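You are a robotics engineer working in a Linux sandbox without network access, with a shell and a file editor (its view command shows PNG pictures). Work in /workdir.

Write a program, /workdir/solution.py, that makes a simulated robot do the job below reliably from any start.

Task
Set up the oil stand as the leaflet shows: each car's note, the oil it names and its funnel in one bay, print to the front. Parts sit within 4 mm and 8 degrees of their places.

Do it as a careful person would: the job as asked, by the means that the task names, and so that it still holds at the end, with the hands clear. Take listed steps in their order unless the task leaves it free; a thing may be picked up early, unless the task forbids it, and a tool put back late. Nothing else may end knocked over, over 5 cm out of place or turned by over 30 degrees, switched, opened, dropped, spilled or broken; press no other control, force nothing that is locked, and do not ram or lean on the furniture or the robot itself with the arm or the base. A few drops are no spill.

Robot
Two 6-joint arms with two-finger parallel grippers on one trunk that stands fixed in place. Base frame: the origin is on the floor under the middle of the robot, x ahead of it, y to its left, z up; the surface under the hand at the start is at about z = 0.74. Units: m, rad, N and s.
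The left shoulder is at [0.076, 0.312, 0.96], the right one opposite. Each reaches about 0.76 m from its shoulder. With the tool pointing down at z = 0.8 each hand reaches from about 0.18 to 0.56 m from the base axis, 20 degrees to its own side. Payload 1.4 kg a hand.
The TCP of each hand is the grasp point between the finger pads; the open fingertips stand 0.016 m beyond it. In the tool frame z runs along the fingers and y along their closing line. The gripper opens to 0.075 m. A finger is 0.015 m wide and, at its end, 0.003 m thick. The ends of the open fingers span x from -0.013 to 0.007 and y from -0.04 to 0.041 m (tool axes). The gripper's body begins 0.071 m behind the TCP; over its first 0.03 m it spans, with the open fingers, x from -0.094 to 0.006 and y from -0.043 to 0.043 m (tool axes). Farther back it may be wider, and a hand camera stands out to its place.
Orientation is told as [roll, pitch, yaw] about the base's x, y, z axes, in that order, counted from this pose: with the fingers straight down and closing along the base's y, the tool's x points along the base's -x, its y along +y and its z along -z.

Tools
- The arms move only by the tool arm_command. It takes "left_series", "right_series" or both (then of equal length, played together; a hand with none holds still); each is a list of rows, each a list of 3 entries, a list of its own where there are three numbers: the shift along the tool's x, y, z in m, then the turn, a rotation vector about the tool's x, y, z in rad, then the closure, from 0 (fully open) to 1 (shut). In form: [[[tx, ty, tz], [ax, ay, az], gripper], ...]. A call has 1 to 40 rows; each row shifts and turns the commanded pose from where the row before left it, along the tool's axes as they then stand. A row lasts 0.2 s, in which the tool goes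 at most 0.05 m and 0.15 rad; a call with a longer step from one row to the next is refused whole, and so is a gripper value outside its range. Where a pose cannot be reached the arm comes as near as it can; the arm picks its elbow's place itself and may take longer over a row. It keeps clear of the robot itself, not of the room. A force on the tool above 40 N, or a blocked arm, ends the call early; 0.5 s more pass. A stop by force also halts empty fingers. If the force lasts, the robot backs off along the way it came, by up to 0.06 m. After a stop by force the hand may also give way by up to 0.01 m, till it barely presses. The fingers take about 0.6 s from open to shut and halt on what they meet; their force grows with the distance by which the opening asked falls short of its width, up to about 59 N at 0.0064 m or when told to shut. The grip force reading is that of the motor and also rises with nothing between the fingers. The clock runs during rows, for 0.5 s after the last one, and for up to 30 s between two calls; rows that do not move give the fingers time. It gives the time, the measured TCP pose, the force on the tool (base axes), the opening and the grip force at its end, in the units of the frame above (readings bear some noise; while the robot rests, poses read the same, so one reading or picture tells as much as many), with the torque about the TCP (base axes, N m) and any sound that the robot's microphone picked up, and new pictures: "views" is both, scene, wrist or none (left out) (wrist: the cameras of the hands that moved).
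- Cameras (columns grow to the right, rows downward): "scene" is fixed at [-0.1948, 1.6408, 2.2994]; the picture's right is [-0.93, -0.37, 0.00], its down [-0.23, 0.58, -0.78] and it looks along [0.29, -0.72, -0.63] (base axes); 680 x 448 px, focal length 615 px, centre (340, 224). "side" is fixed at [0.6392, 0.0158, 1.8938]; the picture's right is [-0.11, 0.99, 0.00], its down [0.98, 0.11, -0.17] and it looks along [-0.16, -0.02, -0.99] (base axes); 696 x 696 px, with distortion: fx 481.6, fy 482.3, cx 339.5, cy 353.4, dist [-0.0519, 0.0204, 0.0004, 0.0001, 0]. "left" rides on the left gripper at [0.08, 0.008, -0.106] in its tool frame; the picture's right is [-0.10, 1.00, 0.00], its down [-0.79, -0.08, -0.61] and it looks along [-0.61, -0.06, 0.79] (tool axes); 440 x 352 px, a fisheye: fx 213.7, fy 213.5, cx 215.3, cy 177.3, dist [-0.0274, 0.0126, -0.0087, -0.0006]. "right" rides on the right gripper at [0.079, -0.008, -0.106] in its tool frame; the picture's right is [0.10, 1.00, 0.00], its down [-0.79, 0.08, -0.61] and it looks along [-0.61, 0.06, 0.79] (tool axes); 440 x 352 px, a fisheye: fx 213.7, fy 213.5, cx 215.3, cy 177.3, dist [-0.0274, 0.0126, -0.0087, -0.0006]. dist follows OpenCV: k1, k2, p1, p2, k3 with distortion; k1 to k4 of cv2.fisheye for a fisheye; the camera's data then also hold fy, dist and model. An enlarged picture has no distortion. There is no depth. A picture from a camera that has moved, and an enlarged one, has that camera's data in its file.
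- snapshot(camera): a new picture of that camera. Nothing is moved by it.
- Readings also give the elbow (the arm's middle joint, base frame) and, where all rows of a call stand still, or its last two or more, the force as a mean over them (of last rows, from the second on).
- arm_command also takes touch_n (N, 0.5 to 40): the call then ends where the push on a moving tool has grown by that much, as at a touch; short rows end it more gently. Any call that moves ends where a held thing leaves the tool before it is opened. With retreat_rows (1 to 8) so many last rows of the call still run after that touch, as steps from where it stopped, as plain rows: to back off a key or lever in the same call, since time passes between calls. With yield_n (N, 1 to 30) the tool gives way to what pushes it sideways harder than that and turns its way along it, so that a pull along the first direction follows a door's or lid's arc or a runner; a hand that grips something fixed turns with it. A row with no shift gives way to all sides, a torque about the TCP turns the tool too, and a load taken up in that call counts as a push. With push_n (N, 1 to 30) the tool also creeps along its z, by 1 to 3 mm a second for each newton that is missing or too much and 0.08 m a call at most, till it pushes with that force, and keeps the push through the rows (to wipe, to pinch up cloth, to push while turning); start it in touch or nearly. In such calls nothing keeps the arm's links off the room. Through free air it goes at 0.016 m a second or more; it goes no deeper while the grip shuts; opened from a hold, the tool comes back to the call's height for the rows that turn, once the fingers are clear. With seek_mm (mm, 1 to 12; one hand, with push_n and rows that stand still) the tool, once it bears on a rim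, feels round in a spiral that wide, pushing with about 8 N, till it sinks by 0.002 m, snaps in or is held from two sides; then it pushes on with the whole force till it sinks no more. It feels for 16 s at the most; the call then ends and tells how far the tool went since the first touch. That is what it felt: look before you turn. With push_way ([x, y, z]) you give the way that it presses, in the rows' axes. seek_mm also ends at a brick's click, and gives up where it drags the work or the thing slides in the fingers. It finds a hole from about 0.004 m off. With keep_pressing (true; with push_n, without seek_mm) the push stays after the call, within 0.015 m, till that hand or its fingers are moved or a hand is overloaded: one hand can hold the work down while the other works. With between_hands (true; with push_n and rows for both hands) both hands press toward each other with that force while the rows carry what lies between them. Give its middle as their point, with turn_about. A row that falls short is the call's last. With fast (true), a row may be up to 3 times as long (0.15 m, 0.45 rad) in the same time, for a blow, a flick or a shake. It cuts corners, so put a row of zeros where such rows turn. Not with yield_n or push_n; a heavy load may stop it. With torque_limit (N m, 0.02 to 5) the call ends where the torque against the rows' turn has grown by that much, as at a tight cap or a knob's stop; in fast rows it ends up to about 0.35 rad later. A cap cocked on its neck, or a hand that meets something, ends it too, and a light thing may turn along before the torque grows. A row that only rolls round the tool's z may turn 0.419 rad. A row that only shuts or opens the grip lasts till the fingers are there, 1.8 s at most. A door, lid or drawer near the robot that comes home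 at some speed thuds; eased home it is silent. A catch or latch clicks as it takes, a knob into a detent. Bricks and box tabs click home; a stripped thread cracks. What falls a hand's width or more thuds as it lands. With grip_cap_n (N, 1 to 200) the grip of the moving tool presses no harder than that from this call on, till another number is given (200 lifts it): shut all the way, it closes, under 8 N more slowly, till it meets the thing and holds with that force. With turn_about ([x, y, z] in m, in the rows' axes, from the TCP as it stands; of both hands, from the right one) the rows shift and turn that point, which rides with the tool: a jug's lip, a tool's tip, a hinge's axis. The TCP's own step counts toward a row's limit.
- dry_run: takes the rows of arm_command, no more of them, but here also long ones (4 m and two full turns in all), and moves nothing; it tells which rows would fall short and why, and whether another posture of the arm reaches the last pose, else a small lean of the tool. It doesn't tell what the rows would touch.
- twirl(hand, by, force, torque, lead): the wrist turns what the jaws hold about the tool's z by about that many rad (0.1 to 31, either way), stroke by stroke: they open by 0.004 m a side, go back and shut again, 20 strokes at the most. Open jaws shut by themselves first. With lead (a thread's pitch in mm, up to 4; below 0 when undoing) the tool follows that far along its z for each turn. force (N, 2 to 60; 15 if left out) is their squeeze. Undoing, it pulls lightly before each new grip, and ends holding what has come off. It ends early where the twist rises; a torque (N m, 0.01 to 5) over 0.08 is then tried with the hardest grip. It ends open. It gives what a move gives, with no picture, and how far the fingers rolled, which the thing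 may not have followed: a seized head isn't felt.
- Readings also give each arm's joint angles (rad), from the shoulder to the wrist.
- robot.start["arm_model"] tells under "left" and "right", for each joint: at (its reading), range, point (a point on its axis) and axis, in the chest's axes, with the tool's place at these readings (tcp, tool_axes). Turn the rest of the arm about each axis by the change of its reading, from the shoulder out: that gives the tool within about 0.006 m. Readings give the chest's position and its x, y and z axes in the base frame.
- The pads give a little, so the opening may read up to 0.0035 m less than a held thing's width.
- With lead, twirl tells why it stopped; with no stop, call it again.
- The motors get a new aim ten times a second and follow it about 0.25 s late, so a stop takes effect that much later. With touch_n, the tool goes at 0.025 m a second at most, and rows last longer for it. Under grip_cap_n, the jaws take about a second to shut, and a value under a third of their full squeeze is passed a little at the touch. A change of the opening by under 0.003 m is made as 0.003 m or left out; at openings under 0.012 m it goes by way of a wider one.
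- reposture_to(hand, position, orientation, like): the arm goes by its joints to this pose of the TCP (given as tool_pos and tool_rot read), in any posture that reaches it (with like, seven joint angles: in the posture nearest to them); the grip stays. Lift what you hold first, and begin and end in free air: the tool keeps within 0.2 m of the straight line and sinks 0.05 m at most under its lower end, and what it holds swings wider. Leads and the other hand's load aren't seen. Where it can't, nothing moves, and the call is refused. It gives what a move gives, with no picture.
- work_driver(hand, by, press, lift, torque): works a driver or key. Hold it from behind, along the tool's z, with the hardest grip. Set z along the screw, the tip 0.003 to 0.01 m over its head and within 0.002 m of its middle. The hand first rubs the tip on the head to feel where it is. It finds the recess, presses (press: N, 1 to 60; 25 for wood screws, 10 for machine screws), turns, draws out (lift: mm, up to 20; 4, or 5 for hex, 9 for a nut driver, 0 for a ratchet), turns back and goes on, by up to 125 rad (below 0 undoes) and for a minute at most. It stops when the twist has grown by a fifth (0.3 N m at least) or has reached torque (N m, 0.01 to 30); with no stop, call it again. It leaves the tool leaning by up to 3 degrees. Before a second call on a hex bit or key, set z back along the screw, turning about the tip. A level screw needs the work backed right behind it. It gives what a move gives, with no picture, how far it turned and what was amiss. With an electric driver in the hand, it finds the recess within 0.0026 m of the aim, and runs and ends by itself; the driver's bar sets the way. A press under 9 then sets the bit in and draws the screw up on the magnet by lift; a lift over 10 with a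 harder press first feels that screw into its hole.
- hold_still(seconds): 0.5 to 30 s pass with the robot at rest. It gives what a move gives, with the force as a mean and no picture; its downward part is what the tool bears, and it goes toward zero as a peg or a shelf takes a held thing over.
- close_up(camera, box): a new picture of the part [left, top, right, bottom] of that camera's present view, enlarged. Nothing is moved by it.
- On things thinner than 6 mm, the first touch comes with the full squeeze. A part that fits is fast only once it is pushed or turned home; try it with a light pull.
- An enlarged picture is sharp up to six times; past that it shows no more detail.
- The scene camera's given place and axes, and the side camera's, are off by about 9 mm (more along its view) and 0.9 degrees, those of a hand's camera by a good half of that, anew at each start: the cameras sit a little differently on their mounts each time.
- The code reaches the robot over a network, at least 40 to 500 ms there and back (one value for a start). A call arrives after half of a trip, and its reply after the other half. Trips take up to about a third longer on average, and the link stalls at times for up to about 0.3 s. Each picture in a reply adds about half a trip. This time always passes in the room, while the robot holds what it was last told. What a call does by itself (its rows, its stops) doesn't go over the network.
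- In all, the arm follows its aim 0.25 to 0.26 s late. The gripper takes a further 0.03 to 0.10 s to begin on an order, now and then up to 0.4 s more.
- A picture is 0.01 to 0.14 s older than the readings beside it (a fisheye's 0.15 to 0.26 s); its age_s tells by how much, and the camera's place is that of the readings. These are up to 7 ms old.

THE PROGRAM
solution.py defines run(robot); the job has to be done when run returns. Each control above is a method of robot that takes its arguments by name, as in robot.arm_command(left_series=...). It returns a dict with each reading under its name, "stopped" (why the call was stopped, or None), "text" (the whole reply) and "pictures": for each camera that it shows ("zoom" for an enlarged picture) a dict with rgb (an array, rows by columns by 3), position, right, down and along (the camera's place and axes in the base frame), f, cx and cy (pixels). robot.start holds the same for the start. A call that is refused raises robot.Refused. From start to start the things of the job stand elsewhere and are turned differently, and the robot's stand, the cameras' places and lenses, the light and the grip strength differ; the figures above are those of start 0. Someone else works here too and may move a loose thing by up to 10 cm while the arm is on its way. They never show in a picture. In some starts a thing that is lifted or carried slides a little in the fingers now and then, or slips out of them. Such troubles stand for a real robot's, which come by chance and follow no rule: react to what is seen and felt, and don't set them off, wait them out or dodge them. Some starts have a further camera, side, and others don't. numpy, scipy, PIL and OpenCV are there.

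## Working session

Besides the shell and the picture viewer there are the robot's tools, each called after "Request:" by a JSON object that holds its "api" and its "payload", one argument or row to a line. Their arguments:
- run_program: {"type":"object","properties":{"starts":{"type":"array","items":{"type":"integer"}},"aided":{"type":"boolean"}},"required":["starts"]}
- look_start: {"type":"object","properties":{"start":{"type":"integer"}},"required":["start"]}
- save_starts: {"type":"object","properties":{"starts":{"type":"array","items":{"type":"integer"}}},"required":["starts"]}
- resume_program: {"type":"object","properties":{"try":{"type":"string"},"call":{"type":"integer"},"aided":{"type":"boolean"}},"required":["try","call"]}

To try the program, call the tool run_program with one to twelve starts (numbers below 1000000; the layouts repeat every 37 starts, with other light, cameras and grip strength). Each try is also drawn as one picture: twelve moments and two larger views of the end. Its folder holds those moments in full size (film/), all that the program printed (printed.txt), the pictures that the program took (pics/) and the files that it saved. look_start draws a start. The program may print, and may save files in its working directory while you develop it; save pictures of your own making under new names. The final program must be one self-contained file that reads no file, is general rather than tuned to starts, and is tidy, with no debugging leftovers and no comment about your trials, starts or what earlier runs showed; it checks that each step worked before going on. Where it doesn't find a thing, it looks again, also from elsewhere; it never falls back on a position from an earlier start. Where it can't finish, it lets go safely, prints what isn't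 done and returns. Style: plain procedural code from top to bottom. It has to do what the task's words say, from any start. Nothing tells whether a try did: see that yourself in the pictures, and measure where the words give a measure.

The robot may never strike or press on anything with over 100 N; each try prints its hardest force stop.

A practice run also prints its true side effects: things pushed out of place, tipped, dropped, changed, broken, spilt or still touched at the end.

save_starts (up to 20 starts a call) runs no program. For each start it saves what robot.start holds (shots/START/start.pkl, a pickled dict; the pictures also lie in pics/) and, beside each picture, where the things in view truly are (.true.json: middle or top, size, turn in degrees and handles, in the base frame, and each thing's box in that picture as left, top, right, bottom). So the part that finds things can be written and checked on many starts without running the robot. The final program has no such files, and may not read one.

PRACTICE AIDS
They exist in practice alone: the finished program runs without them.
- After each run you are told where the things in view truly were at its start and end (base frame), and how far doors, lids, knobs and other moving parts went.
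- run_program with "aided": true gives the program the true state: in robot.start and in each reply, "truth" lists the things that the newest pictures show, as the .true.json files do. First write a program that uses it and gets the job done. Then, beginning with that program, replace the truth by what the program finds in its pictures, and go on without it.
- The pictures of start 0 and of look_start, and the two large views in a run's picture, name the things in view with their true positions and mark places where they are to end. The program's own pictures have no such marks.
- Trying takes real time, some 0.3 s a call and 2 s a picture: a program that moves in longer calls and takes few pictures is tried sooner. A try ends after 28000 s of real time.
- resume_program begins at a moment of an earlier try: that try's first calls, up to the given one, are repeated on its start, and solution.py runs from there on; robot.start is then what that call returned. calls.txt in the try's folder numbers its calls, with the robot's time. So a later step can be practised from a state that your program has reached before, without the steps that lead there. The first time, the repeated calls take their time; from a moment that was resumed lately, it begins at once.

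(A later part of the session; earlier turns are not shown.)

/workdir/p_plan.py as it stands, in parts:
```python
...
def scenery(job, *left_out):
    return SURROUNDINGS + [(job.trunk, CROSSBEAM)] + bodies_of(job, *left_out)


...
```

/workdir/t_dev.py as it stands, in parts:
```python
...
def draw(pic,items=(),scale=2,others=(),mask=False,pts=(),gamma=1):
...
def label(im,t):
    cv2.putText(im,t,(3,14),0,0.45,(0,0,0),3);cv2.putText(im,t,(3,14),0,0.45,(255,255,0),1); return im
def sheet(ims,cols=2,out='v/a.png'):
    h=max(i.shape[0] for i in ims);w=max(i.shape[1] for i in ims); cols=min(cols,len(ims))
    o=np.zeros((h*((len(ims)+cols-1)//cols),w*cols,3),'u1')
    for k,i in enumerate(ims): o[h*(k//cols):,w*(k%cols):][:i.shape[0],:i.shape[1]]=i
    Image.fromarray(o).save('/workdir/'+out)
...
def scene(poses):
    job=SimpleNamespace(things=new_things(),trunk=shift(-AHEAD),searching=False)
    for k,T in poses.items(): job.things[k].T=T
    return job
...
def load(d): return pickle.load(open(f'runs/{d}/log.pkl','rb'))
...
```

View /workdir/runs/027_start10/film.png

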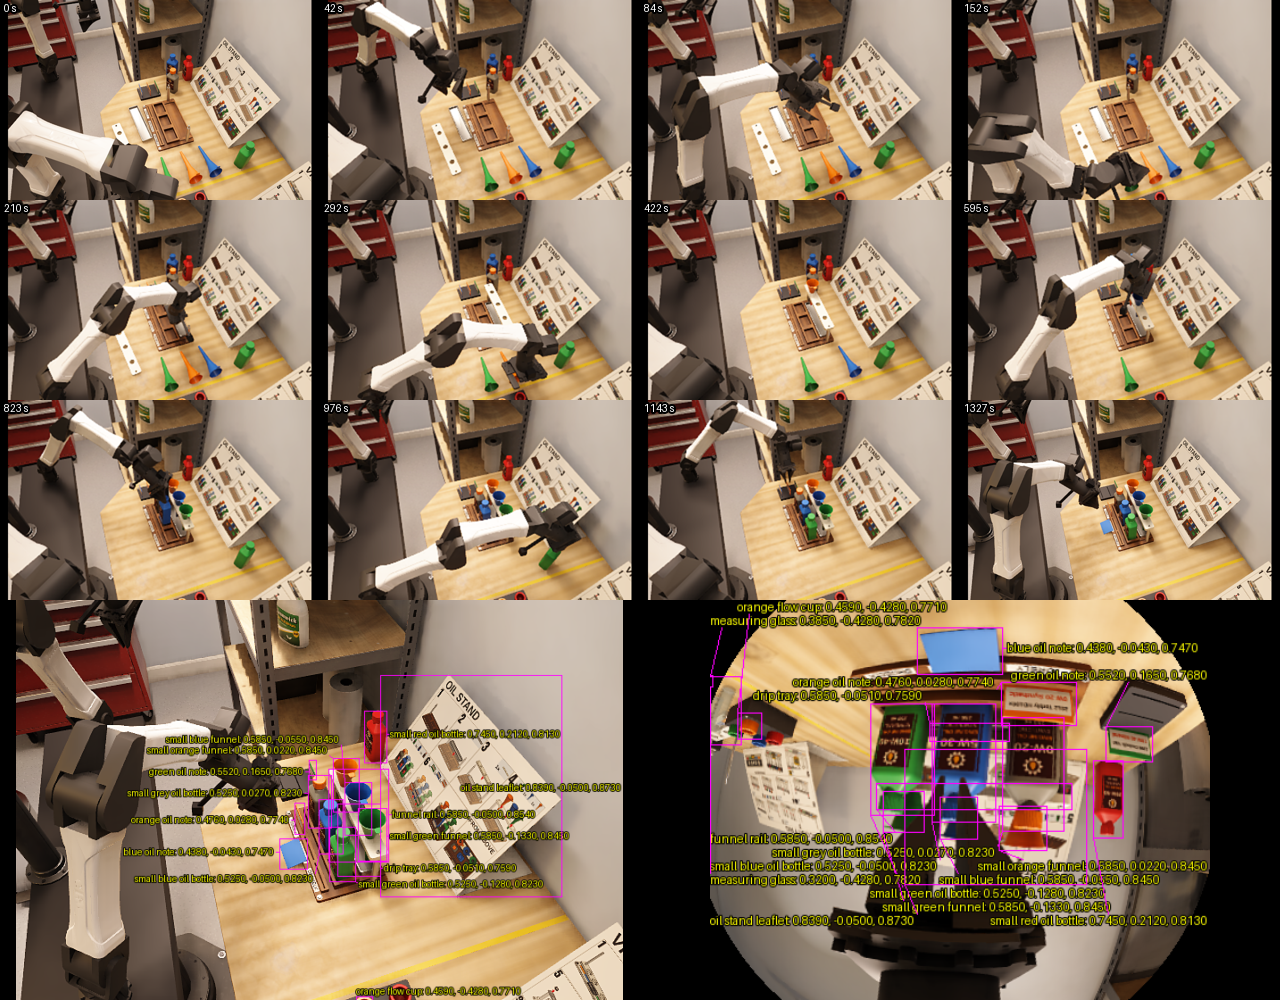

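```bash
cd /workdir && ./pr 027_start1 | head -150 | cut -c1-170; cat t_dev.py
```

```text
 28 94 find grey bottle m 0.61/0.61/1668 at [117.4 -11.6 72.8] r [-0 0 -99.8] true [117.5 -12 73.] yaw 170 tilt 0
 28 94 find blue bottle m 0.68/0.70/1262 at [126.5 149.8 72.9] r [-0 0 -29.8] true [126.5 150 73.] yaw -120 tilt 0
 28 94 find green bottle m 0.59/0.61/1340 at [185.3 -296.3 72.9] r [0 0 13.8] true [184.5 -297 73.] yaw -76 tilt 0
 28 94 find red bottle m 0.64/0.64/970 at [209.3 262.1 72.9] r [0 0 -1.] true [209.5 262 73.] yaw -90 tilt 0 OLD
 28 94 find orange funnel m 0.65/0.74/1088 at [10 -232.1 20.7] r [20.5 -106.6 126.7] true [9.5 -232 20.] yaw 33 tilt 81
 28 94 find blue funnel m 0.74/0.74/1108 at [95.1 -231.9 20.7] r [15.5 -110.1 130.7] true [94.5 -232 20.] yaw 33 tilt 81
 28 94 find green funnel m 0.65/0.76/1103 at [-86.4 -232.3 20.7] r [21.7 105.7 -125.7] true [-85.5 -232 20.] yaw 147 tilt 81
 28 94 find note rack m 0.75/0.75/629 at [-25.5 215.3 7.] r [-0 0 -0.] 
 28 94 find funnel rail m 0.83/0.83/1728 at [-241.4 -28.4 6.1] r [0 0 -2.2] true [-240.5 -29 6.] yaw -92 tilt 0
 28 94 find drip tray m 0.59/0.59/2306 at [-143.1 18.5 9.] r [-0 0 -0.8] true [-143.5 18 9.] yaw -91 tilt 0
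PLAN call 28 drip tray set cost 0.4 left yaw -90 lean 5 y -11 to [49.5 0 10.4 0 0 0.]
 32 142 pre-grasp drip tray m 0.83/0.83/165 at [-143.3 18.3 9.] r [-0 -0 -1.1] true [-143.5 18 9.] yaw -91 tilt 0
 35 148 gripped drip tray miss [-0.4 -0.3 -1.] [-0.1 0.1 -0.1] w 2.6 F [-0.1 0.6 0.5] g 33
 37 151 in hand drip tray m 0.70/0.70/107 at [-142.7 18.2 32.] r [0.6 -0 -1.4] d [0.5 -0.6 -1.7 0.2 0.5 0.2] stand 0.80 true [-142.5 17 31.] yaw -91 tilt 0
 39 159 in hand drip tray m 0.71/0.71/107 at [47.5 0.1 46.8] r [0.7 1.3 0.3] d [1.1 0.7 0.6 1.5 0.7 -0.3] stand 0.73 true [47.5 -3 46.] yaw -90 tilt 1
 43 170 hover drip tray miss [-0.9 0.6 0.8] [0.1 -0.1 -0.] w 2.6 F [0.2 0.5 -0.8] g 33
 44 171 in hand drip tray m 0.67/0.67/107 at [52.1 -3.3 42.2] r [-2.5 -6 0.] d [-1.6 -0.2 -0.8 0.1 -0.3 0.] stand 0.70 true [52.5 -4 41.] yaw -91 tilt 8
 46 176 hover drip tray miss [0.3 -0.6 -0.4] [-0.2 -0.1 0.] w 2.6 F [-0.1 -0.5 -1.8] g 33
 47 178 bottom drip tray miss [0 1.4 2.1] [0.3 -0.2 0.1] w 2.6 F [-2 0.7 0.2] g 33
 48 183 level drip tray miss [0.1 4 2.5] [-0.5 -1.3 -0.1] w 2.6 F [-0.1 0.1 -0.4] g 33
 52 189 find drip tray m 0.92/0.92/157 at [49.2 1.6 19.] r [-0.4 -1.2 -0.6] true [49.5 1 19.] yaw -91 tilt 0
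 55 204 find drip tray m 0.75/0.75/363 at [49.4 1.5 18.1] r [-0.3 -2.1 -0.5] true [49.5 1 19.] yaw -91 tilt 0
PLAN call 55 funnel rail drag cost 0.7 left yaw -74 lean -5 y 0 to [-190.5 22.5 0.1 0 0 -2.2]
 59 229 pre-grasp funnel rail m 0.85/0.85/110 at [-241.8 -29.2 6.2] r [0 0 -2.6] true [-240.5 -29 6.] yaw -92 tilt 0
 62 234 gripped funnel rail miss [-1.2 0.9 3.5] [0.2 0.2 -0.] w 0.0 F [0.3 0.6 3.7] g 19
 67 243 find funnel rail m 0.94/0.94/105 at [-197.3 14.8 6.2] r [0 0 -0.7] true [-196.5 15 6.] yaw -90 tilt 0
 70 256 find funnel rail m 0.85/0.85/284 at [-196.5 15.2 6.2] r [0 0 -0.2] true [-196.5 15 6.] yaw -90 tilt 0
PLAN call 70 funnel rail set cost 0.3 left yaw -90 lean 30 y -1 to [49.5 0 108.4 0 0 0.]
 74 276 pre-grasp funnel rail m 0.93/0.93/152 at [-195.9 14.4 6.1] r [0 0 -0.6] true [-196.5 15 6.] yaw -90 tilt 0
 77 282 gripped funnel rail miss [0.9 -0.8 -0.7] [0 -0.1 0.1] w 39.2 F [0.5 0.6 -0.1] g 54
 79 286 in hand funnel rail m 0.93/0.93/106 at [-194.4 12 27.1] r [-0.3 -0.1 -0.9] d [-0.2 -0 1.5 0.1 -0.1 0.] stand 0.73 true [-195.5 13 28.] yaw -91 tilt 0
 81 294 in hand funnel rail m 0.90/0.90/106 at [46.7 0.7 155.8] r [0.1 0.6 0.1] d [0.1 0.3 -0.1 0.3 -0 -0.3] stand 0.63 true [46.5 -1 155.] yaw -90 tilt 0
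 84 300 hover funnel rail miss [-0.3 0.1 -0.6] [-0 0.1 0.2] w 39.2 F [1 0.8 -0.8] g 55
 85 302 in hand funnel rail m 0.91/0.91/106 at [50 0.9 138.4] r [0.1 -0 0.2] d [0 -0 -0 0.1 -0 0.] stand 0.67 true [49.5 -0 137.] yaw -90 tilt 0
 86 304 hover funnel rail miss [-0.1 -0.3 0.2] [0.1 0.1 -0.2] w 39.2 F [0.5 -0.2 -1.2] g 55
 87 306 down 1 funnel rail miss [0.3 1.7 5.7] [0 0.1 0.2] w 39.2 F [-0.1 0.1 -0.9] g 55
 88 308 bottom funnel rail miss [0.2 0.8 -0.1] [-0 0.1 0.] w 39.2 F [1.6 -0.9 0.8] g 55
 92 314 find funnel rail m 0.94/0.94/137 at [49.7 1.6 115.1] r [-0.1 0.4 0.1] true [49.5 -0 114.] yaw -90 tilt 0
PLAN call 92 orange funnel set cost 2.2 right yaw 105 lean 85 y 11 to [49.5 78 33 0 0 -60.]
 96 339 pre-grasp orange funnel m 0.57/0.78/92 at [10.4 -230.5 20.7] r [20.9 -106.7 127.] true [9.5 -232 20.] yaw 33 tilt 81
101 350 gripped orange funnel miss [-1.6 -0.2 -2.] [-0.3 0.2 -0.] w 52.9 F [0.3 0.3 -0.5] g 9
103 353 in hand orange funnel m 0.48/0.79/76 at [13.1 -231.9 41.] r [16.7 -108.1 127.4] d [-0.7 -0.3 1.2 -2.4 0.3 1.6] stand 0.00 true [11.5 -231 41.] yaw 32 tilt 81
106 368 in hand orange funnel m 0.65/0.80/77 at [44.5 75.8 218.] r [0 -0.1 -59.5] d [0.2 0.3 -0.1 -0.7 0.4 -0.2] stand 0.00 true [43.5 73 217.] yaw -149 tilt 1
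107 371 hover orange funnel miss [0.2 -0.2 1.2] [0.3 -0.2 -0.1] w 52.9 F [0.7 0.1 0.] g 9
108 372 in hand orange funnel m 0.70/0.84/77 at [44.9 75.3 200.8] r [-0.4 0.2 -58.8] d [-0.1 -0 0.4 -1.2 0.6 -0.1] stand 0.00 true [43.5 74 201.] yaw -149 tilt 1
112 383 hover orange funnel miss [0.8 0.3 1.3] [0.2 -0 -0.] w 52.9 F [-0.3 -0.5 0.5] g 9
113 385 down 1 orange funnel miss [0 0.2 76.3] [-0.2 -0.1 -0.] w 52.9 F [-1 -0.9 0.4] g 9
114 388 bottom orange funnel miss [0.2 1.2 0.2] [-0.1 -0.1 0.] w 52.9 F [-0.2 0.7 1.3] g 9
118 394 find orange funnel m 0.78/0.86/85 at [44 76.4 101.6] r [-0.3 -0.4 -61.] true [45.5 75 105.] yaw -151 tilt 2
121 411 find orange funnel m 0.56/0.71/137 at [43.9 76.1 100.8] r [2.9 -1.3 -59.2] true [45.5 75 105.] yaw -151 tilt 2
PLAN call 121 orange funnel twist cost 0.3 right yaw 70 lean 45 y 7 to [49.5 78 33 0 0 0.]
125 429 pre-grasp orange funnel m 0.77/0.77/109 at [45 76.6 106.1] r [2.6 -2.1 -57.1] true [45.5 75 105.] yaw -151 tilt 2
128 435 gripped orange funnel miss [2.4 0.7 0.8] [0.1 -0.3 0.2] w 52.9 F [-0.2 -0.5 -0.2] g 7
130 444 in hand orange funnel m 0.70/0.70/49 at [48.9 72.2 107.6] r [-1.6 -0.2 -0.] d [-1.3 -0.4 1.4 0.5 1.2 -0.6] stand 0.64 true [48.5 73 108.] yaw -94 tilt 4
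132 447 bottom orange funnel miss [-0.7 0.1 0.8] [-0.1 -0.2 -0.] w 52.9 F [0.3 0.5 0.1] g 7
136 453 find orange funnel m 0.73/0.73/75 at [48.8 69.5 105.3] r [-1.2 -0.2 1.2] true [48.5 72 105.] yaw -94 tilt 3
139 470 find orange funnel m 0.63/0.70/129 at [48.9 72.3 105.] r [-3 0.2 -3.2] true [48.5 72 105.] yaw -94 tilt 3
PLAN call 139 blue funnel set cost 1.1 right yaw 110 lean 55 y 8 to [49.5 0 33 0 0 -30.]
143 497 pre-grasp blue funnel m 0.87/0.87/117 at [96.5 -233 20.7] r [15.5 -110.1 130.7] true [94.5 -232 20.] yaw 33 tilt 81
146 504 gripped blue funnel miss [-1.7 1.6 -3.3] [-0 0.5 -0.1] w 53.3 F [3.1 0.2 -0.2] g 13
148 506 in hand blue funnel m 0.94/0.94/81 at [96.5 -233.3 42.8] r [15.3 -109.6 130.8] d [0.7 0.1 0.6 -0.1 -0.3 0.2] stand 0.00 true [93.5 -232 43.] yaw 32 tilt 81
151 523 in hand blue funnel m 0.81/0.81/91 at [48.5 -0.7 213.8] r [0.6 -0.6 -30.2] d [-1.7 0.6 1.7 0.2 -0.5 -0.3] stand 0.53 true [47.5 -4 214.] yaw -123 tilt 1
153 527 hover blue funnel miss [0.2 -0 -0.2] [0.3 0 0.] w 52.9 F [2.2 1.1 0.2] g 13
154 528 in hand blue funnel m 0.79/0.79/98 at [47.3 -3.4 200.5] r [0.1 0.1 -30.2] d [-0.5 -0.1 0.7 0.1 0.2 0.2] stand 0.57 true [46.5 -6 200.] yaw -122 tilt 1
155 531 hover blue funnel miss [-0.3 -1 0.6] [0.1 -0 -0.1] w 52.9 F [3.5 1.7 1.3] g 13
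156 533 down 1 blue funnel miss [0.5 0.2 76.1] [0.1 -0.3 0.] w 52.9 F [1.2 0.7 -0.1] g 13
157 537 bottom blue funnel miss [0.8 0.5 0.8] [0.3 -0.6 0.1] w 52.9 F [0.5 0.9 0.1] g 12
161 543 find blue funnel m 0.52/0.65/63 at [46.8 -11.5 106.3] r [-3 -1.1 -33.8] true [47.5 -4 105.] yaw -122 tilt 1
163 551 find blue funnel m 0.57/0.63/164 at [46.4 -4.3 106.7] r [0.8 -0.3 -32.8] true [47.5 -4 105.] yaw -122 tilt 1
PLAN call 163 blue funnel twist cost 0.2 right yaw 60 lean 35 y 5 to [49.5 0 33 0 0 0.]
166 561 pre-grasp blue funnel m 0.80/0.80/109 at [47.9 -4.6 104.] r [0.8 0 -33.6] true [47.5 -4 105.] yaw -122 tilt 1
169 568 gripped blue funnel miss [2.7 0 -0.3] [0.2 -0.1 0.] w 54.0 F [-1.1 0.2 -0.7] g 10
171 574 in hand blue funnel m 0.80/0.80/64 at [50.4 -5.4 109.8] r [0 1.1 -0.8] d [-0.6 -0.4 -0.5 -0.9 0.7 0.7] stand 0.71 true [50.5 -5 110.] yaw -90 tilt 1
173 577 bottom blue funnel miss [0.4 -0.9 -1.2] [0 0 -0.1] w 54.0 F [-3 -1.6 0.6] g 9
177 583 find blue funnel m 0.78/0.78/90 at [50.5 -5.3 104.4] r [0.1 0.1 -1.1] true [50.5 -5 105.] yaw -89 tilt 0
179 590 find blue funnel m 0.62/0.80/141 at [50.9 -4.6 103.6] r [-0.1 0.1 0.2] true [50.5 -5 105.] yaw -89 tilt 0
PLAN call 179 green funnel set cost 1.8 right yaw -110 lean -70 y 11 to [49.5 -78 33 0 0 30.]
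182 612 pre-grasp green funnel m 0.64/0.70/116 at [-85.7 -233.9 20.7] r [21.8 105.8 -125.7] true [-85.5 -232 20.] yaw 147 tilt 81
186 620 gripped green funnel miss [-1.5 0.6 -1.4] [-0.2 0 0.] w 52.2 F [-0.1 0.3 0.2] g 10
188 623 in hand green funnel m 0.37/0.45/43 at [-85.8 -234.4 41.7] r [22.4 107.4 -124.6] d [-0.7 -0.2 1.1 0.1 -1.6 -0.] stand 0.00 true [-86.5 -231 42.] yaw 147 tilt 81
191 642 in hand green funnel m 0.34/0.56/59 at [47.4 -75.1 214.4] r [5 0.5 29.6] d [-0.8 -0.4 0.7 -0.2 5.1 1.2] stand 0.00 true [44.5 -77 213.] yaw -66 tilt 5
195 652 hover green funnel miss [0.2 0.1 -1.3] [0.1 0.2 0.] w 52.2 F [3.6 0.1 0.] g 10
196 653 in hand green funnel m 0.39/0.62/59 at [52.5 -82.5 196.5] r [0 0.1 29.4] d [-1.3 0 1.3 -0.4 -0.1 0.1] stand 0.00 true [50.5 -84 197.] yaw -66 tilt 0
197 656 hover green funnel miss [-0.3 -0.2 -0.5] [-0 0.2 -0.] w 52.2 F [2.1 -0.1 0.1] g 11
198 658 down 1 green funnel miss [0.7 -1.2 79.3] [0 -0 -0.2] w 52.2 F [1 0.3 -0.4] g 11
199 662 bottom green funnel miss [1.6 0.1 0.8] [0.1 -0.4 -0.2] w 52.2 F [-0.1 0.6 0.3] g 10
203 668 find green funnel m 0.39/0.53/57 at [50.7 -83 104.] r [0 0 0.3] true [51.5 -83 104.] yaw -68 tilt 1
PLAN call 203 green funnel twist cost 0.2 right yaw 45 lean 30 y 3 to [49.5 -78 33 0 0 0.]
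206 680 pre-grasp green funnel m 0.53/0.69/69 at [52.1 -82 102.] r [-0.6 -0.2 24.7] true [51.5 -83 104.] yaw -68 tilt 1
210 689 gripped green funnel miss [-0.6 0.1 -4.6] [-0.1 0.4 -0.] w 52.5 F [-1.3 -0.9 -0.7] g 8
212 694 in hand green funnel m 0.73/0.73/70 at [49.7 -82.1 107.6] r [0.8 -1.5 -0.2] d [0.3 0.9 -1.6 1 -1.5 0.4] stand 0.76 true [49.5 -84 108.] yaw -92 tilt 2
214 698 bottom green funnel miss [-1.5 1.6 -0.3] [-0 -0 0.2] w 52.5 F [1.4 1.5 1.2] g 8
218 703 find green funnel m 0.79/0.79/102 at [49 -83.5 104.4] r [-0.3 -0.4 -1.4] true [49.5 -83 105.] yaw -92 tilt 0
PLAN call 218 grey bottle stop cost 4.0 left yaw 90 lean 32 y 4 to [-190 -15 0 -0 -0 -90.]
222 723 pre-grasp grey bottle m 0.00/0.02/15 at [78.5 -13.6 72.8] r [-0 0 -99.4] true [117.5 -12 73.] yaw 170 tilt 0
SETBACK the grey bottle is not where it was
224 725 find grey bottle m 0.06/0.20/31 at [104.8 62.1 73.] r [-0 -0 -145.2] true [117.5 -12 73.] yaw 170 tilt 0
227 739 find grey bottle m 0.42/0.55/34 at [118.5 -11 72.8] r [-0 0 -99.3] true [117.5 -12 73.] yaw 170 tilt 0
PLAN call 227 grey bottle stop cost 5.0 left yaw 90 lean 32 y 4 to [-190 -15 0 -0 -0 -90.]
231 758 pre-grasp grey bottle m 0.00/0.03/16 at [78.5 -12.4 72.8] r [0 0.1 -94.5] true [117.5 -12 73.] yaw 170 tilt 0
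SETBACK the grey bottle is not where it was
233 761 find grey bottle m 0.07/0.31/15 at [96.1 62.4 73.] r [-0 -0 136.] true [117.5 -12 73.] yaw 170 tilt 0
236 779 find grey bottle m 0.64/0.64/136 at [116.9 -10.5 72.8] r [-0 0 -100.7] true [117.5 -12 73.] yaw 170 tilt 0
PLAN call 236 grey bottle stop cost 6.1 left yaw 90 lean 32 y 4 to [-190 -15 0 -0 -0 -90.]
240 800 pre-grasp grey bottle m 0.00/0.06/16 at [78.8 -10.7 72.8] r [-0 0.1 -95.6] true [117.5 -12 73.] yaw 170 tilt 0
SETBACK the grey bottle is not where it was
242 803 find grey bottle m 0.03/0.30/20 at [63.5 124 73.] r [-0 0 85.1] true [117.5 -12 73.] yaw 170 tilt 0
245 816 find grey bottle m 0.18/0.65/21 at [119.6 -11.5 72.8] r [-0 0 -97.3] true [117.5 -12 73.] yaw 170 tilt 0
248 833 find grey bottle m 0.65/0.65/242 at [116.3 -11.7 72.8] r [-0 0 -100.3] true [117.5 -12 73.] yaw 170 tilt 0
PLAN call 248 grey bottle stop cost 7.0 left yaw 80 lean 32 y 4 to [-190 -15 0 -0 -0 -90.]
251 845 pre-grasp grey bottle m 0.11/0.47/27 at [116.3 -12.5 72.8] r [-0 0 -100.1] true [117.5 -12 73.] yaw 170 tilt 0
SETBACK the grey bottle is not where it was
253 848 find grey bottle m 0.15/0.20/32 at [168.3 4.4 73.] r [0 0 -109.3] true [117.5 -12 73.] yaw 170 tilt 0
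256 862 find grey bottle m 0.31/0.55/43 at [112.7 -11.5 72.8] r [-0 0 -98.8] true [117.5 -12 73.] yaw 170 tilt 0
259 880 find grey bottle m 0.64/0.64/248 at [116.5 -11.7 72.8] r [-0 0 -100.9] true [117.5 -12 73.] yaw 170 tilt 0
PLAN call 259 grey bottle stop cost 7.3 left yaw 100 lean 32 y 4 to [-190 -15 0 -0 -0 -90.]
262 893 pre-grasp grey bottle m 0.00/0.02/9 at [78 -35.7 72.8] r [-0 0 -104.7] true [117.5 -12 73.] yaw 170 tilt 0
SETBACK the grey bottle is not where it was
264 896 find grey bottle m 0.05/0.22/12 at [135.2 109.4 73.] r [0 0 -146.6] true [117.5 -12 73.] yaw 170 tilt 0
267 913 find grey bottle m 0.65/0.65/134 at [116.6 -12.1 72.8] r [-0 0 -101.9] true [117.5 -12 73.] yaw 170 tilt 0
PLAN call 267 grey bottle stop cost 8.2 left yaw 100 lean 32 y 4 to [-190 -15 0 -0 -0 -90.]
271 935 pre-grasp grey bottle m 0.00/0.00/0 at [116.6 -12.1 72.8] r [-0 0 -101.9] true [117.5 -12 73.] yaw 170 tilt 0
SETBACK the grey bottle is not where it was
273 938 find grey bottle m 0.08/0.26/17 at [138.4 106.2 73.] r [-0 -0 -134.4] true [117.5 -12 73.] yaw 170 tilt 0
276 951 find grey bottle m 0.64/0.64/136 at [117.7 -11.9 72.8] r [-0 0 -103.1] true [117.5 -12 73.] yaw 170 tilt 0
PLAN call 276 grey bottle stop cost 8.1 left yaw 110 lean 32 y 4 to [-190 -15 0 -0 -0 -120.]
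280 968 pre-grasp grey bottle m 0.00/0.00/0 at [117.7 -11.9 72.8] r [-0 0 -103.1] true [117.5 -12 73.] yaw 170 tilt 0
SETBACK the grey bottle is not where it was
282 971 find grey bottle m 0.13/0.37/26 at [83.7 167.8 73.] r [-0 -0 -50.1] true [117.5 -12 73.] yaw 170 tilt 0
285 988 find grey bottle m 0.67/0.67/65 at [115.9 -12.8 72.8] r [-0 0.1 -102.3] true [117.5 -12 73.] yaw 170 tilt 0
PLAN call 285 grey bottle stop cost 8.8 left yaw 80 lean 32 y 4 to [-190 -15 0 -0 -0 -90.]
289 1010 pre-grasp grey bottle m 0.19/0.53/41 at [117.6 -12.4 72.8] r [-0 0 -100.8] true [117.5 -12 73.] yaw 170 tilt 0
292 1016 gripped grey bottle miss [1.6 1.5 1.6] [-0.2 -0.2 -0.2] w 29.2 F [0.2 -0.9 0.7] g 44
294 1019 in hand grey bottle m 0.13/0.86/19 at [118.3 -13.1 90.6] r [1 -0.1 -100.9] d [-2.4 -0.2 -1.2 -0.4 -0.7 0.2] stand 0.77 true [116.5 -13 90.] yaw 170 tilt 1
SETBACK no free way for the left arm
298 1040 in hand grey bottle m 0.21/0.98/8 at [121.7 -14.6 101.7] r [0.8 -2.2 -100.6] d [-2.6 0.6 -0.7 0.2 -1.9 -0.1] stand 0.77 true [118.5 -14 101.] yaw 170 tilt 0
302 1049 hover grey bottle miss [-0.7 -0.7 -2.2] [0.1 0.3 -0.3] w 29.2 F [-3.6 1.3 -3.4] g 44
303 1050 in hand grey bottle m 0.14/0.65/46 at [135.9 -16.4 78.8] r [12.3 -18.3 -99.6] d [6.4 -0.1 1.4 -1.4 -19.6 0.5] stand 0.76 true [118.5 -11 80.] yaw 170 tilt 1
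307 1060 hover grey bottle miss [-0.1 0.4 -0.1] [0.2 0.1 0.1] w 29.2 F [-2.5 1.9 -3.5] g 44
308 1061 bottom grey bottle miss [1.2 -1.3 2.7] [-0.3 -0.3 -0.2] w 29.2 F [3.3 -1.7 -1.5] g 44
312 1067 find grey bottle m 0.20/0.56/28 at [118.8 -13.1 72.8] r [-0 0 -100.4] true [118.5 -13 73.] yaw 170 tilt 0
315 1081 find grey bottle m 0.60/0.60/119 at [117.8 -12.3 72.8] r [-0.1 0 -100.8] true [118.5 -13 73.] yaw 170 tilt 0
PLAN call 315 grey bottle stop cost 9.3 left yaw 80 lean 32 y 4 to [-190 -15 0 -0 -0 -90.]
319 1101 pre-grasp grey bottle m 0.16/0.56/46 at [119.2 -12.5 72.8] r [-0.1 0 -100.2] true [118.5 -13 73.] yaw 170 tilt 0
SETBACK the grey bottle is not where it was
321 1104 find grey bottle m 0.16/0.57/46 at [119.3 -12.5 72.8] r [-0.1 0 -100.4] true [118.5 -13 73.] yaw 170 tilt 0
324 1120 find grey bottle m 0.64/0.64/111 at [118 -12.2 72.8] r [-0.1 0 -100.3] true [118.5 -13 73.] yaw 170 tilt 0
PLAN call 324 grey bottle stop cost 9.0 left yaw 70 lean 32 y 4 to [-190 -15 0 -0 -0 -90.]
328 1141 pre-grasp grey bottle m 0.00/0.00/0 at [118 -12.2 72.8] r [-0.1 0 -100.3] true [118.5 -13 73.] yaw 170 tilt 0
SETBACK the grey bottle is not where it was
import pickle,glob,json,time,sys
from PIL import Image
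np.set_printoptions(precision=2,suppress=True,linewidth=170)
def draw(pic,items=(),scale=2,others=(),mask=False,pts=(),gamma=1):
    im=cv2.resize(pic.rgb,None,fx=scale,fy=scale,interpolation=cv2.INTER_CUBIC)
    if gamma!=1: im=((im/255.)**gamma*255).astype('u1')
    if mask:
        m=cv2.resize(pic.free,im.shape[1::-1],interpolation=cv2.INTER_NEAREST); im[m==0,2]=np.maximum(im[m==0,2],110)
    def dots(uv,col,r=13):
        for u in uv: cv2.circle(im,tuple(np.round(((u+.5)*scale-.5)*16).astype(int).tolist()),r,col,-1,cv2.LINE_AA,4)
    for form,T,col in items: dots(seen_edges(pic,form,T,others)[1],col)
    for P,col in pts: dots(project(pic,P),col,20)
    return im
def label(im,t):
    cv2.putText(im,t,(3,14),0,0.45,(0,0,0),3);cv2.putText(im,t,(3,14),0,0.45,(255,255,0),1); return im
def sheet(ims,cols=2,out='v/a.png'):
    h=max(i.shape[0] for i in ims);w=max(i.shape[1] for i in ims); cols=min(cols,len(ims))
    o=np.zeros((h*((len(ims)+cols-1)//cols),w*cols,3),'u1')
    for k,i in enumerate(ims): o[h*(k//cols):,w*(k%cols):][:i.shape[0],:i.shape[1]]=i
    Image.fromarray(o).save('/workdir/'+out)
def mmdeg(T):
    d=unstep(T); return np.concatenate([d[...,:3]*1e3,np.degrees(d[...,3:])],-1)
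def true_things(tr,S=None):
    if S is None:
        n=tr['orange oil note']['centre']; S=vec(n[0]+0.0255,n[1]-0.215,0.74)
    out={}
    for name,t in tr.items():
        c=vec(*t['centre'])-S; w=name.split()
        if name=='drip tray': k='drip tray'
        elif name=='funnel rail': k='funnel rail'
        elif w[-1]=='note': k=w[0]+' note'
        elif name.endswith('oil bottle'): k=w[1]+' bottle'
        elif w[-1]=='funnel': k=w[1]+' funnel'
        else: continue
        if w[-1]=='funnel':
            sx=0.04*(1 if t['yaw']>90 else -1)*0; ax=unit(vec(0,-0.987,0.16)); T=shift([c[0],-0.163,0.0055])@turn(X,np.pi/2-0.16)@turn(Z,np.pi+(0.3 if t['yaw']>90 else -0.3))
        else: T=shift(c-t['size'][2]/2*Z)@turn(Z,np.radians(t['yaw']+90))
        out[k]=T
    out['note rack']=shift([-.0255,.215,0]); out['red bottle']=shift([.21,.262,0])
    return out,S
def box_pts(T,s,n=40):
    P=[]
    for ax in range(3):
        for a in (-1,1):
            for b in (-1,1):
                q=np.zeros((n,3)); q[:,ax]=np.linspace(-1,1,n); q[:,(ax+1)%3]=a; q[:,(ax+2)%3]=b; P.append(s[:3]+q*s[3:6])
    return apply(T,np.vstack(P))
def surveys(): return [(d,pickle.load(open(d,'rb'))) for d in sorted(glob.glob('runs/01[12]_start*/survey.pkl'))]
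def rect(p,T,us,vs,ax=(1,2),at=0):
    U,V=np.meshgrid(us,vs); P=np.full(U.shape+(3,),float(at)); P[...,ax[0]]=U; P[...,ax[1]]=V
    return cv2.remap(p.rgb,project(p,apply(T,P*MM)).astype('f4'),None,cv2.INTER_CUBIC)
def job_of(D):
    job=SimpleNamespace(arms=D['arms'],things=new_things(),surveyed=True); job.trunk=trunk_pose(job); return job
def ideal(s):
    import truthlib
    tt,S=true_things(truthlib.truth(s)); st=truthlib.start(s)
    job=SimpleNamespace(arms={h:new_arm(st,h) for h in SIDE},things=new_things(),surveyed=True,trunk=shift(-S))
    for a in job.arms.values(): a.model[:3]=AHEAD-S
    for k,T in tt.items(): job.things[k].T=T
    if len(tt)<13: print('missing',set(job.things)-set(tt))
    return job,S
def gdesc(thing,G):
    return 'yaw %.0f lean %.0f y %.0f'%(np.degrees(np.arctan2(-G[0,1],G[1,1])),np.degrees(np.arcsin(-G[2,0])),apply(G,vec(0,0,.016)[None])[0,1]*1e3)
def why(job,t,T,opening,sel=None):
    K=HANDLING[t.kind]; names=['bench','rig','shelf','leaf','leaf0','leaf2','leaf20','stand','beam']+[o.name for o in job.things.values() if o.T is not None and o is not t]
    for arm in job.arms.values():
        tools=T@K.grasps; h=clear_height(t,T)
        q,sl=joints_for(arm,np.array([tools,tools@shift(-STAND_OFF*Z),shift(h*Z)@tools]))
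        for k in range(len(tools)):
            if sel and not sel(K.grasps[k],k): continue
            if sl[:,k].min()<-.15: continue
            b=arm_balls(arm,q[:,k],hand_balls(opening)); g=np.array([gaps([B],b) for B in scenery(job,t)]); tip=np.r_[np.zeros(13,bool),hand_balls(opening)[:,2]>-.025]
            out=''
            for m in (tip,~tip):
                gg=np.where(m,g,1); i=np.unravel_index(gg.argmin(),gg.shape); out+=' | %.1f %s w%d %s'%(gg.min()*1e3,names[i[0]],i[1],i[2] if i[2]<13 else (hand_balls(opening)[i[2]-13]*1e3).round())
            print(arm.hand[0],gdesc(t,K.grasps[k]),'slack',sl[:,k],np.degrees(q[0,k]).round(),out)
def all_surveys():
    out=[]
    for d,D in surveys():
        job=job_of(D); job.pics=D['pics']
        for k,T in true_things(D['truth'])[0].items(): job.things[k].T=T
        out.append((d,job))
    for d in sorted(glob.glob('runs/*/surveyed.pkl')): out.append((d,SimpleNamespace(**pickle.load(open(d,'rb')))))
    return out
def logs(p,c):
    r,g,b=np.moveaxis(np.log(c/p.bench+.05),-1,0); return np.stack([r-g,b-g,g],-1)
def scene(poses):
    job=SimpleNamespace(things=new_things(),trunk=shift(-AHEAD),searching=False)
    for k,T in poses.items(): job.things[k].T=T
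    return job
def cen(t,T): p=apply(T,t.form['skin']); return ((p.min(0)+p.max(0))/2*1e3).round(1)
def load(d): return pickle.load(open(f'runs/{d}/log.pkl','rb'))
def state(d,call):
    D=pickle.loads(pickle.load(open(f'runs/{d}/states.pkl','rb'))[call]); job=SimpleNamespace(**D); f=new_things()
    for k,t in job.things.items(): t.form=f[k].form
    return job
def nearest(job,arm,q,own=None):
    own=own_balls(arm) if own is None else own
    names=['bench','rig','shelf','leaf','leaf0','leaf2','leaf20','stand','beam']+[o.name for o in job.things.values() if o.T is not None and not (arm.held and o.name==arm.held.name)]
    b=arm_balls(arm,q,own); g=np.array([gaps([B],b) for B in scenery(job,arm.held)]); i=np.unravel_index(g.argmin(),g.shape)
    return '%.1f %s %s room %.1f'%(g.min()*1e3,names[i[0]],i[1] if i[1]<13 else (own[i[1]-13]*1e3).round(),1e3*room(arm,q,scenery(job,arm.held),own))
```

```bash
cd /workdir && cat > t4.py <<'E'
d,name,tag=sys.argv[1:4]
ims=[]
L=[e for e in load(d) if e[1]==name and e[0] in tag.split(',')]
a,b=(int(x) for x in sys.argv[4:6]) if len(sys.argv)>4 else (0,6)
for tag,nm,T,T0,pic,poses,tr in L[a:b]:
    job=scene(poses); t=job.things[nm]
    im=draw(pic,[(t.form,T0,(255,0,255)),(t.form,T,(0,255,255))],others=scenery(job,t),mask=True,scale=1.5)
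    ims.append(label(im,f'{pic.n} {tag} {tr}'))
sheet(ims,3)
E
./mk t4.py 027_start1 'grey bottle' pre-grasp 0 9
```

```text
(no output)
```

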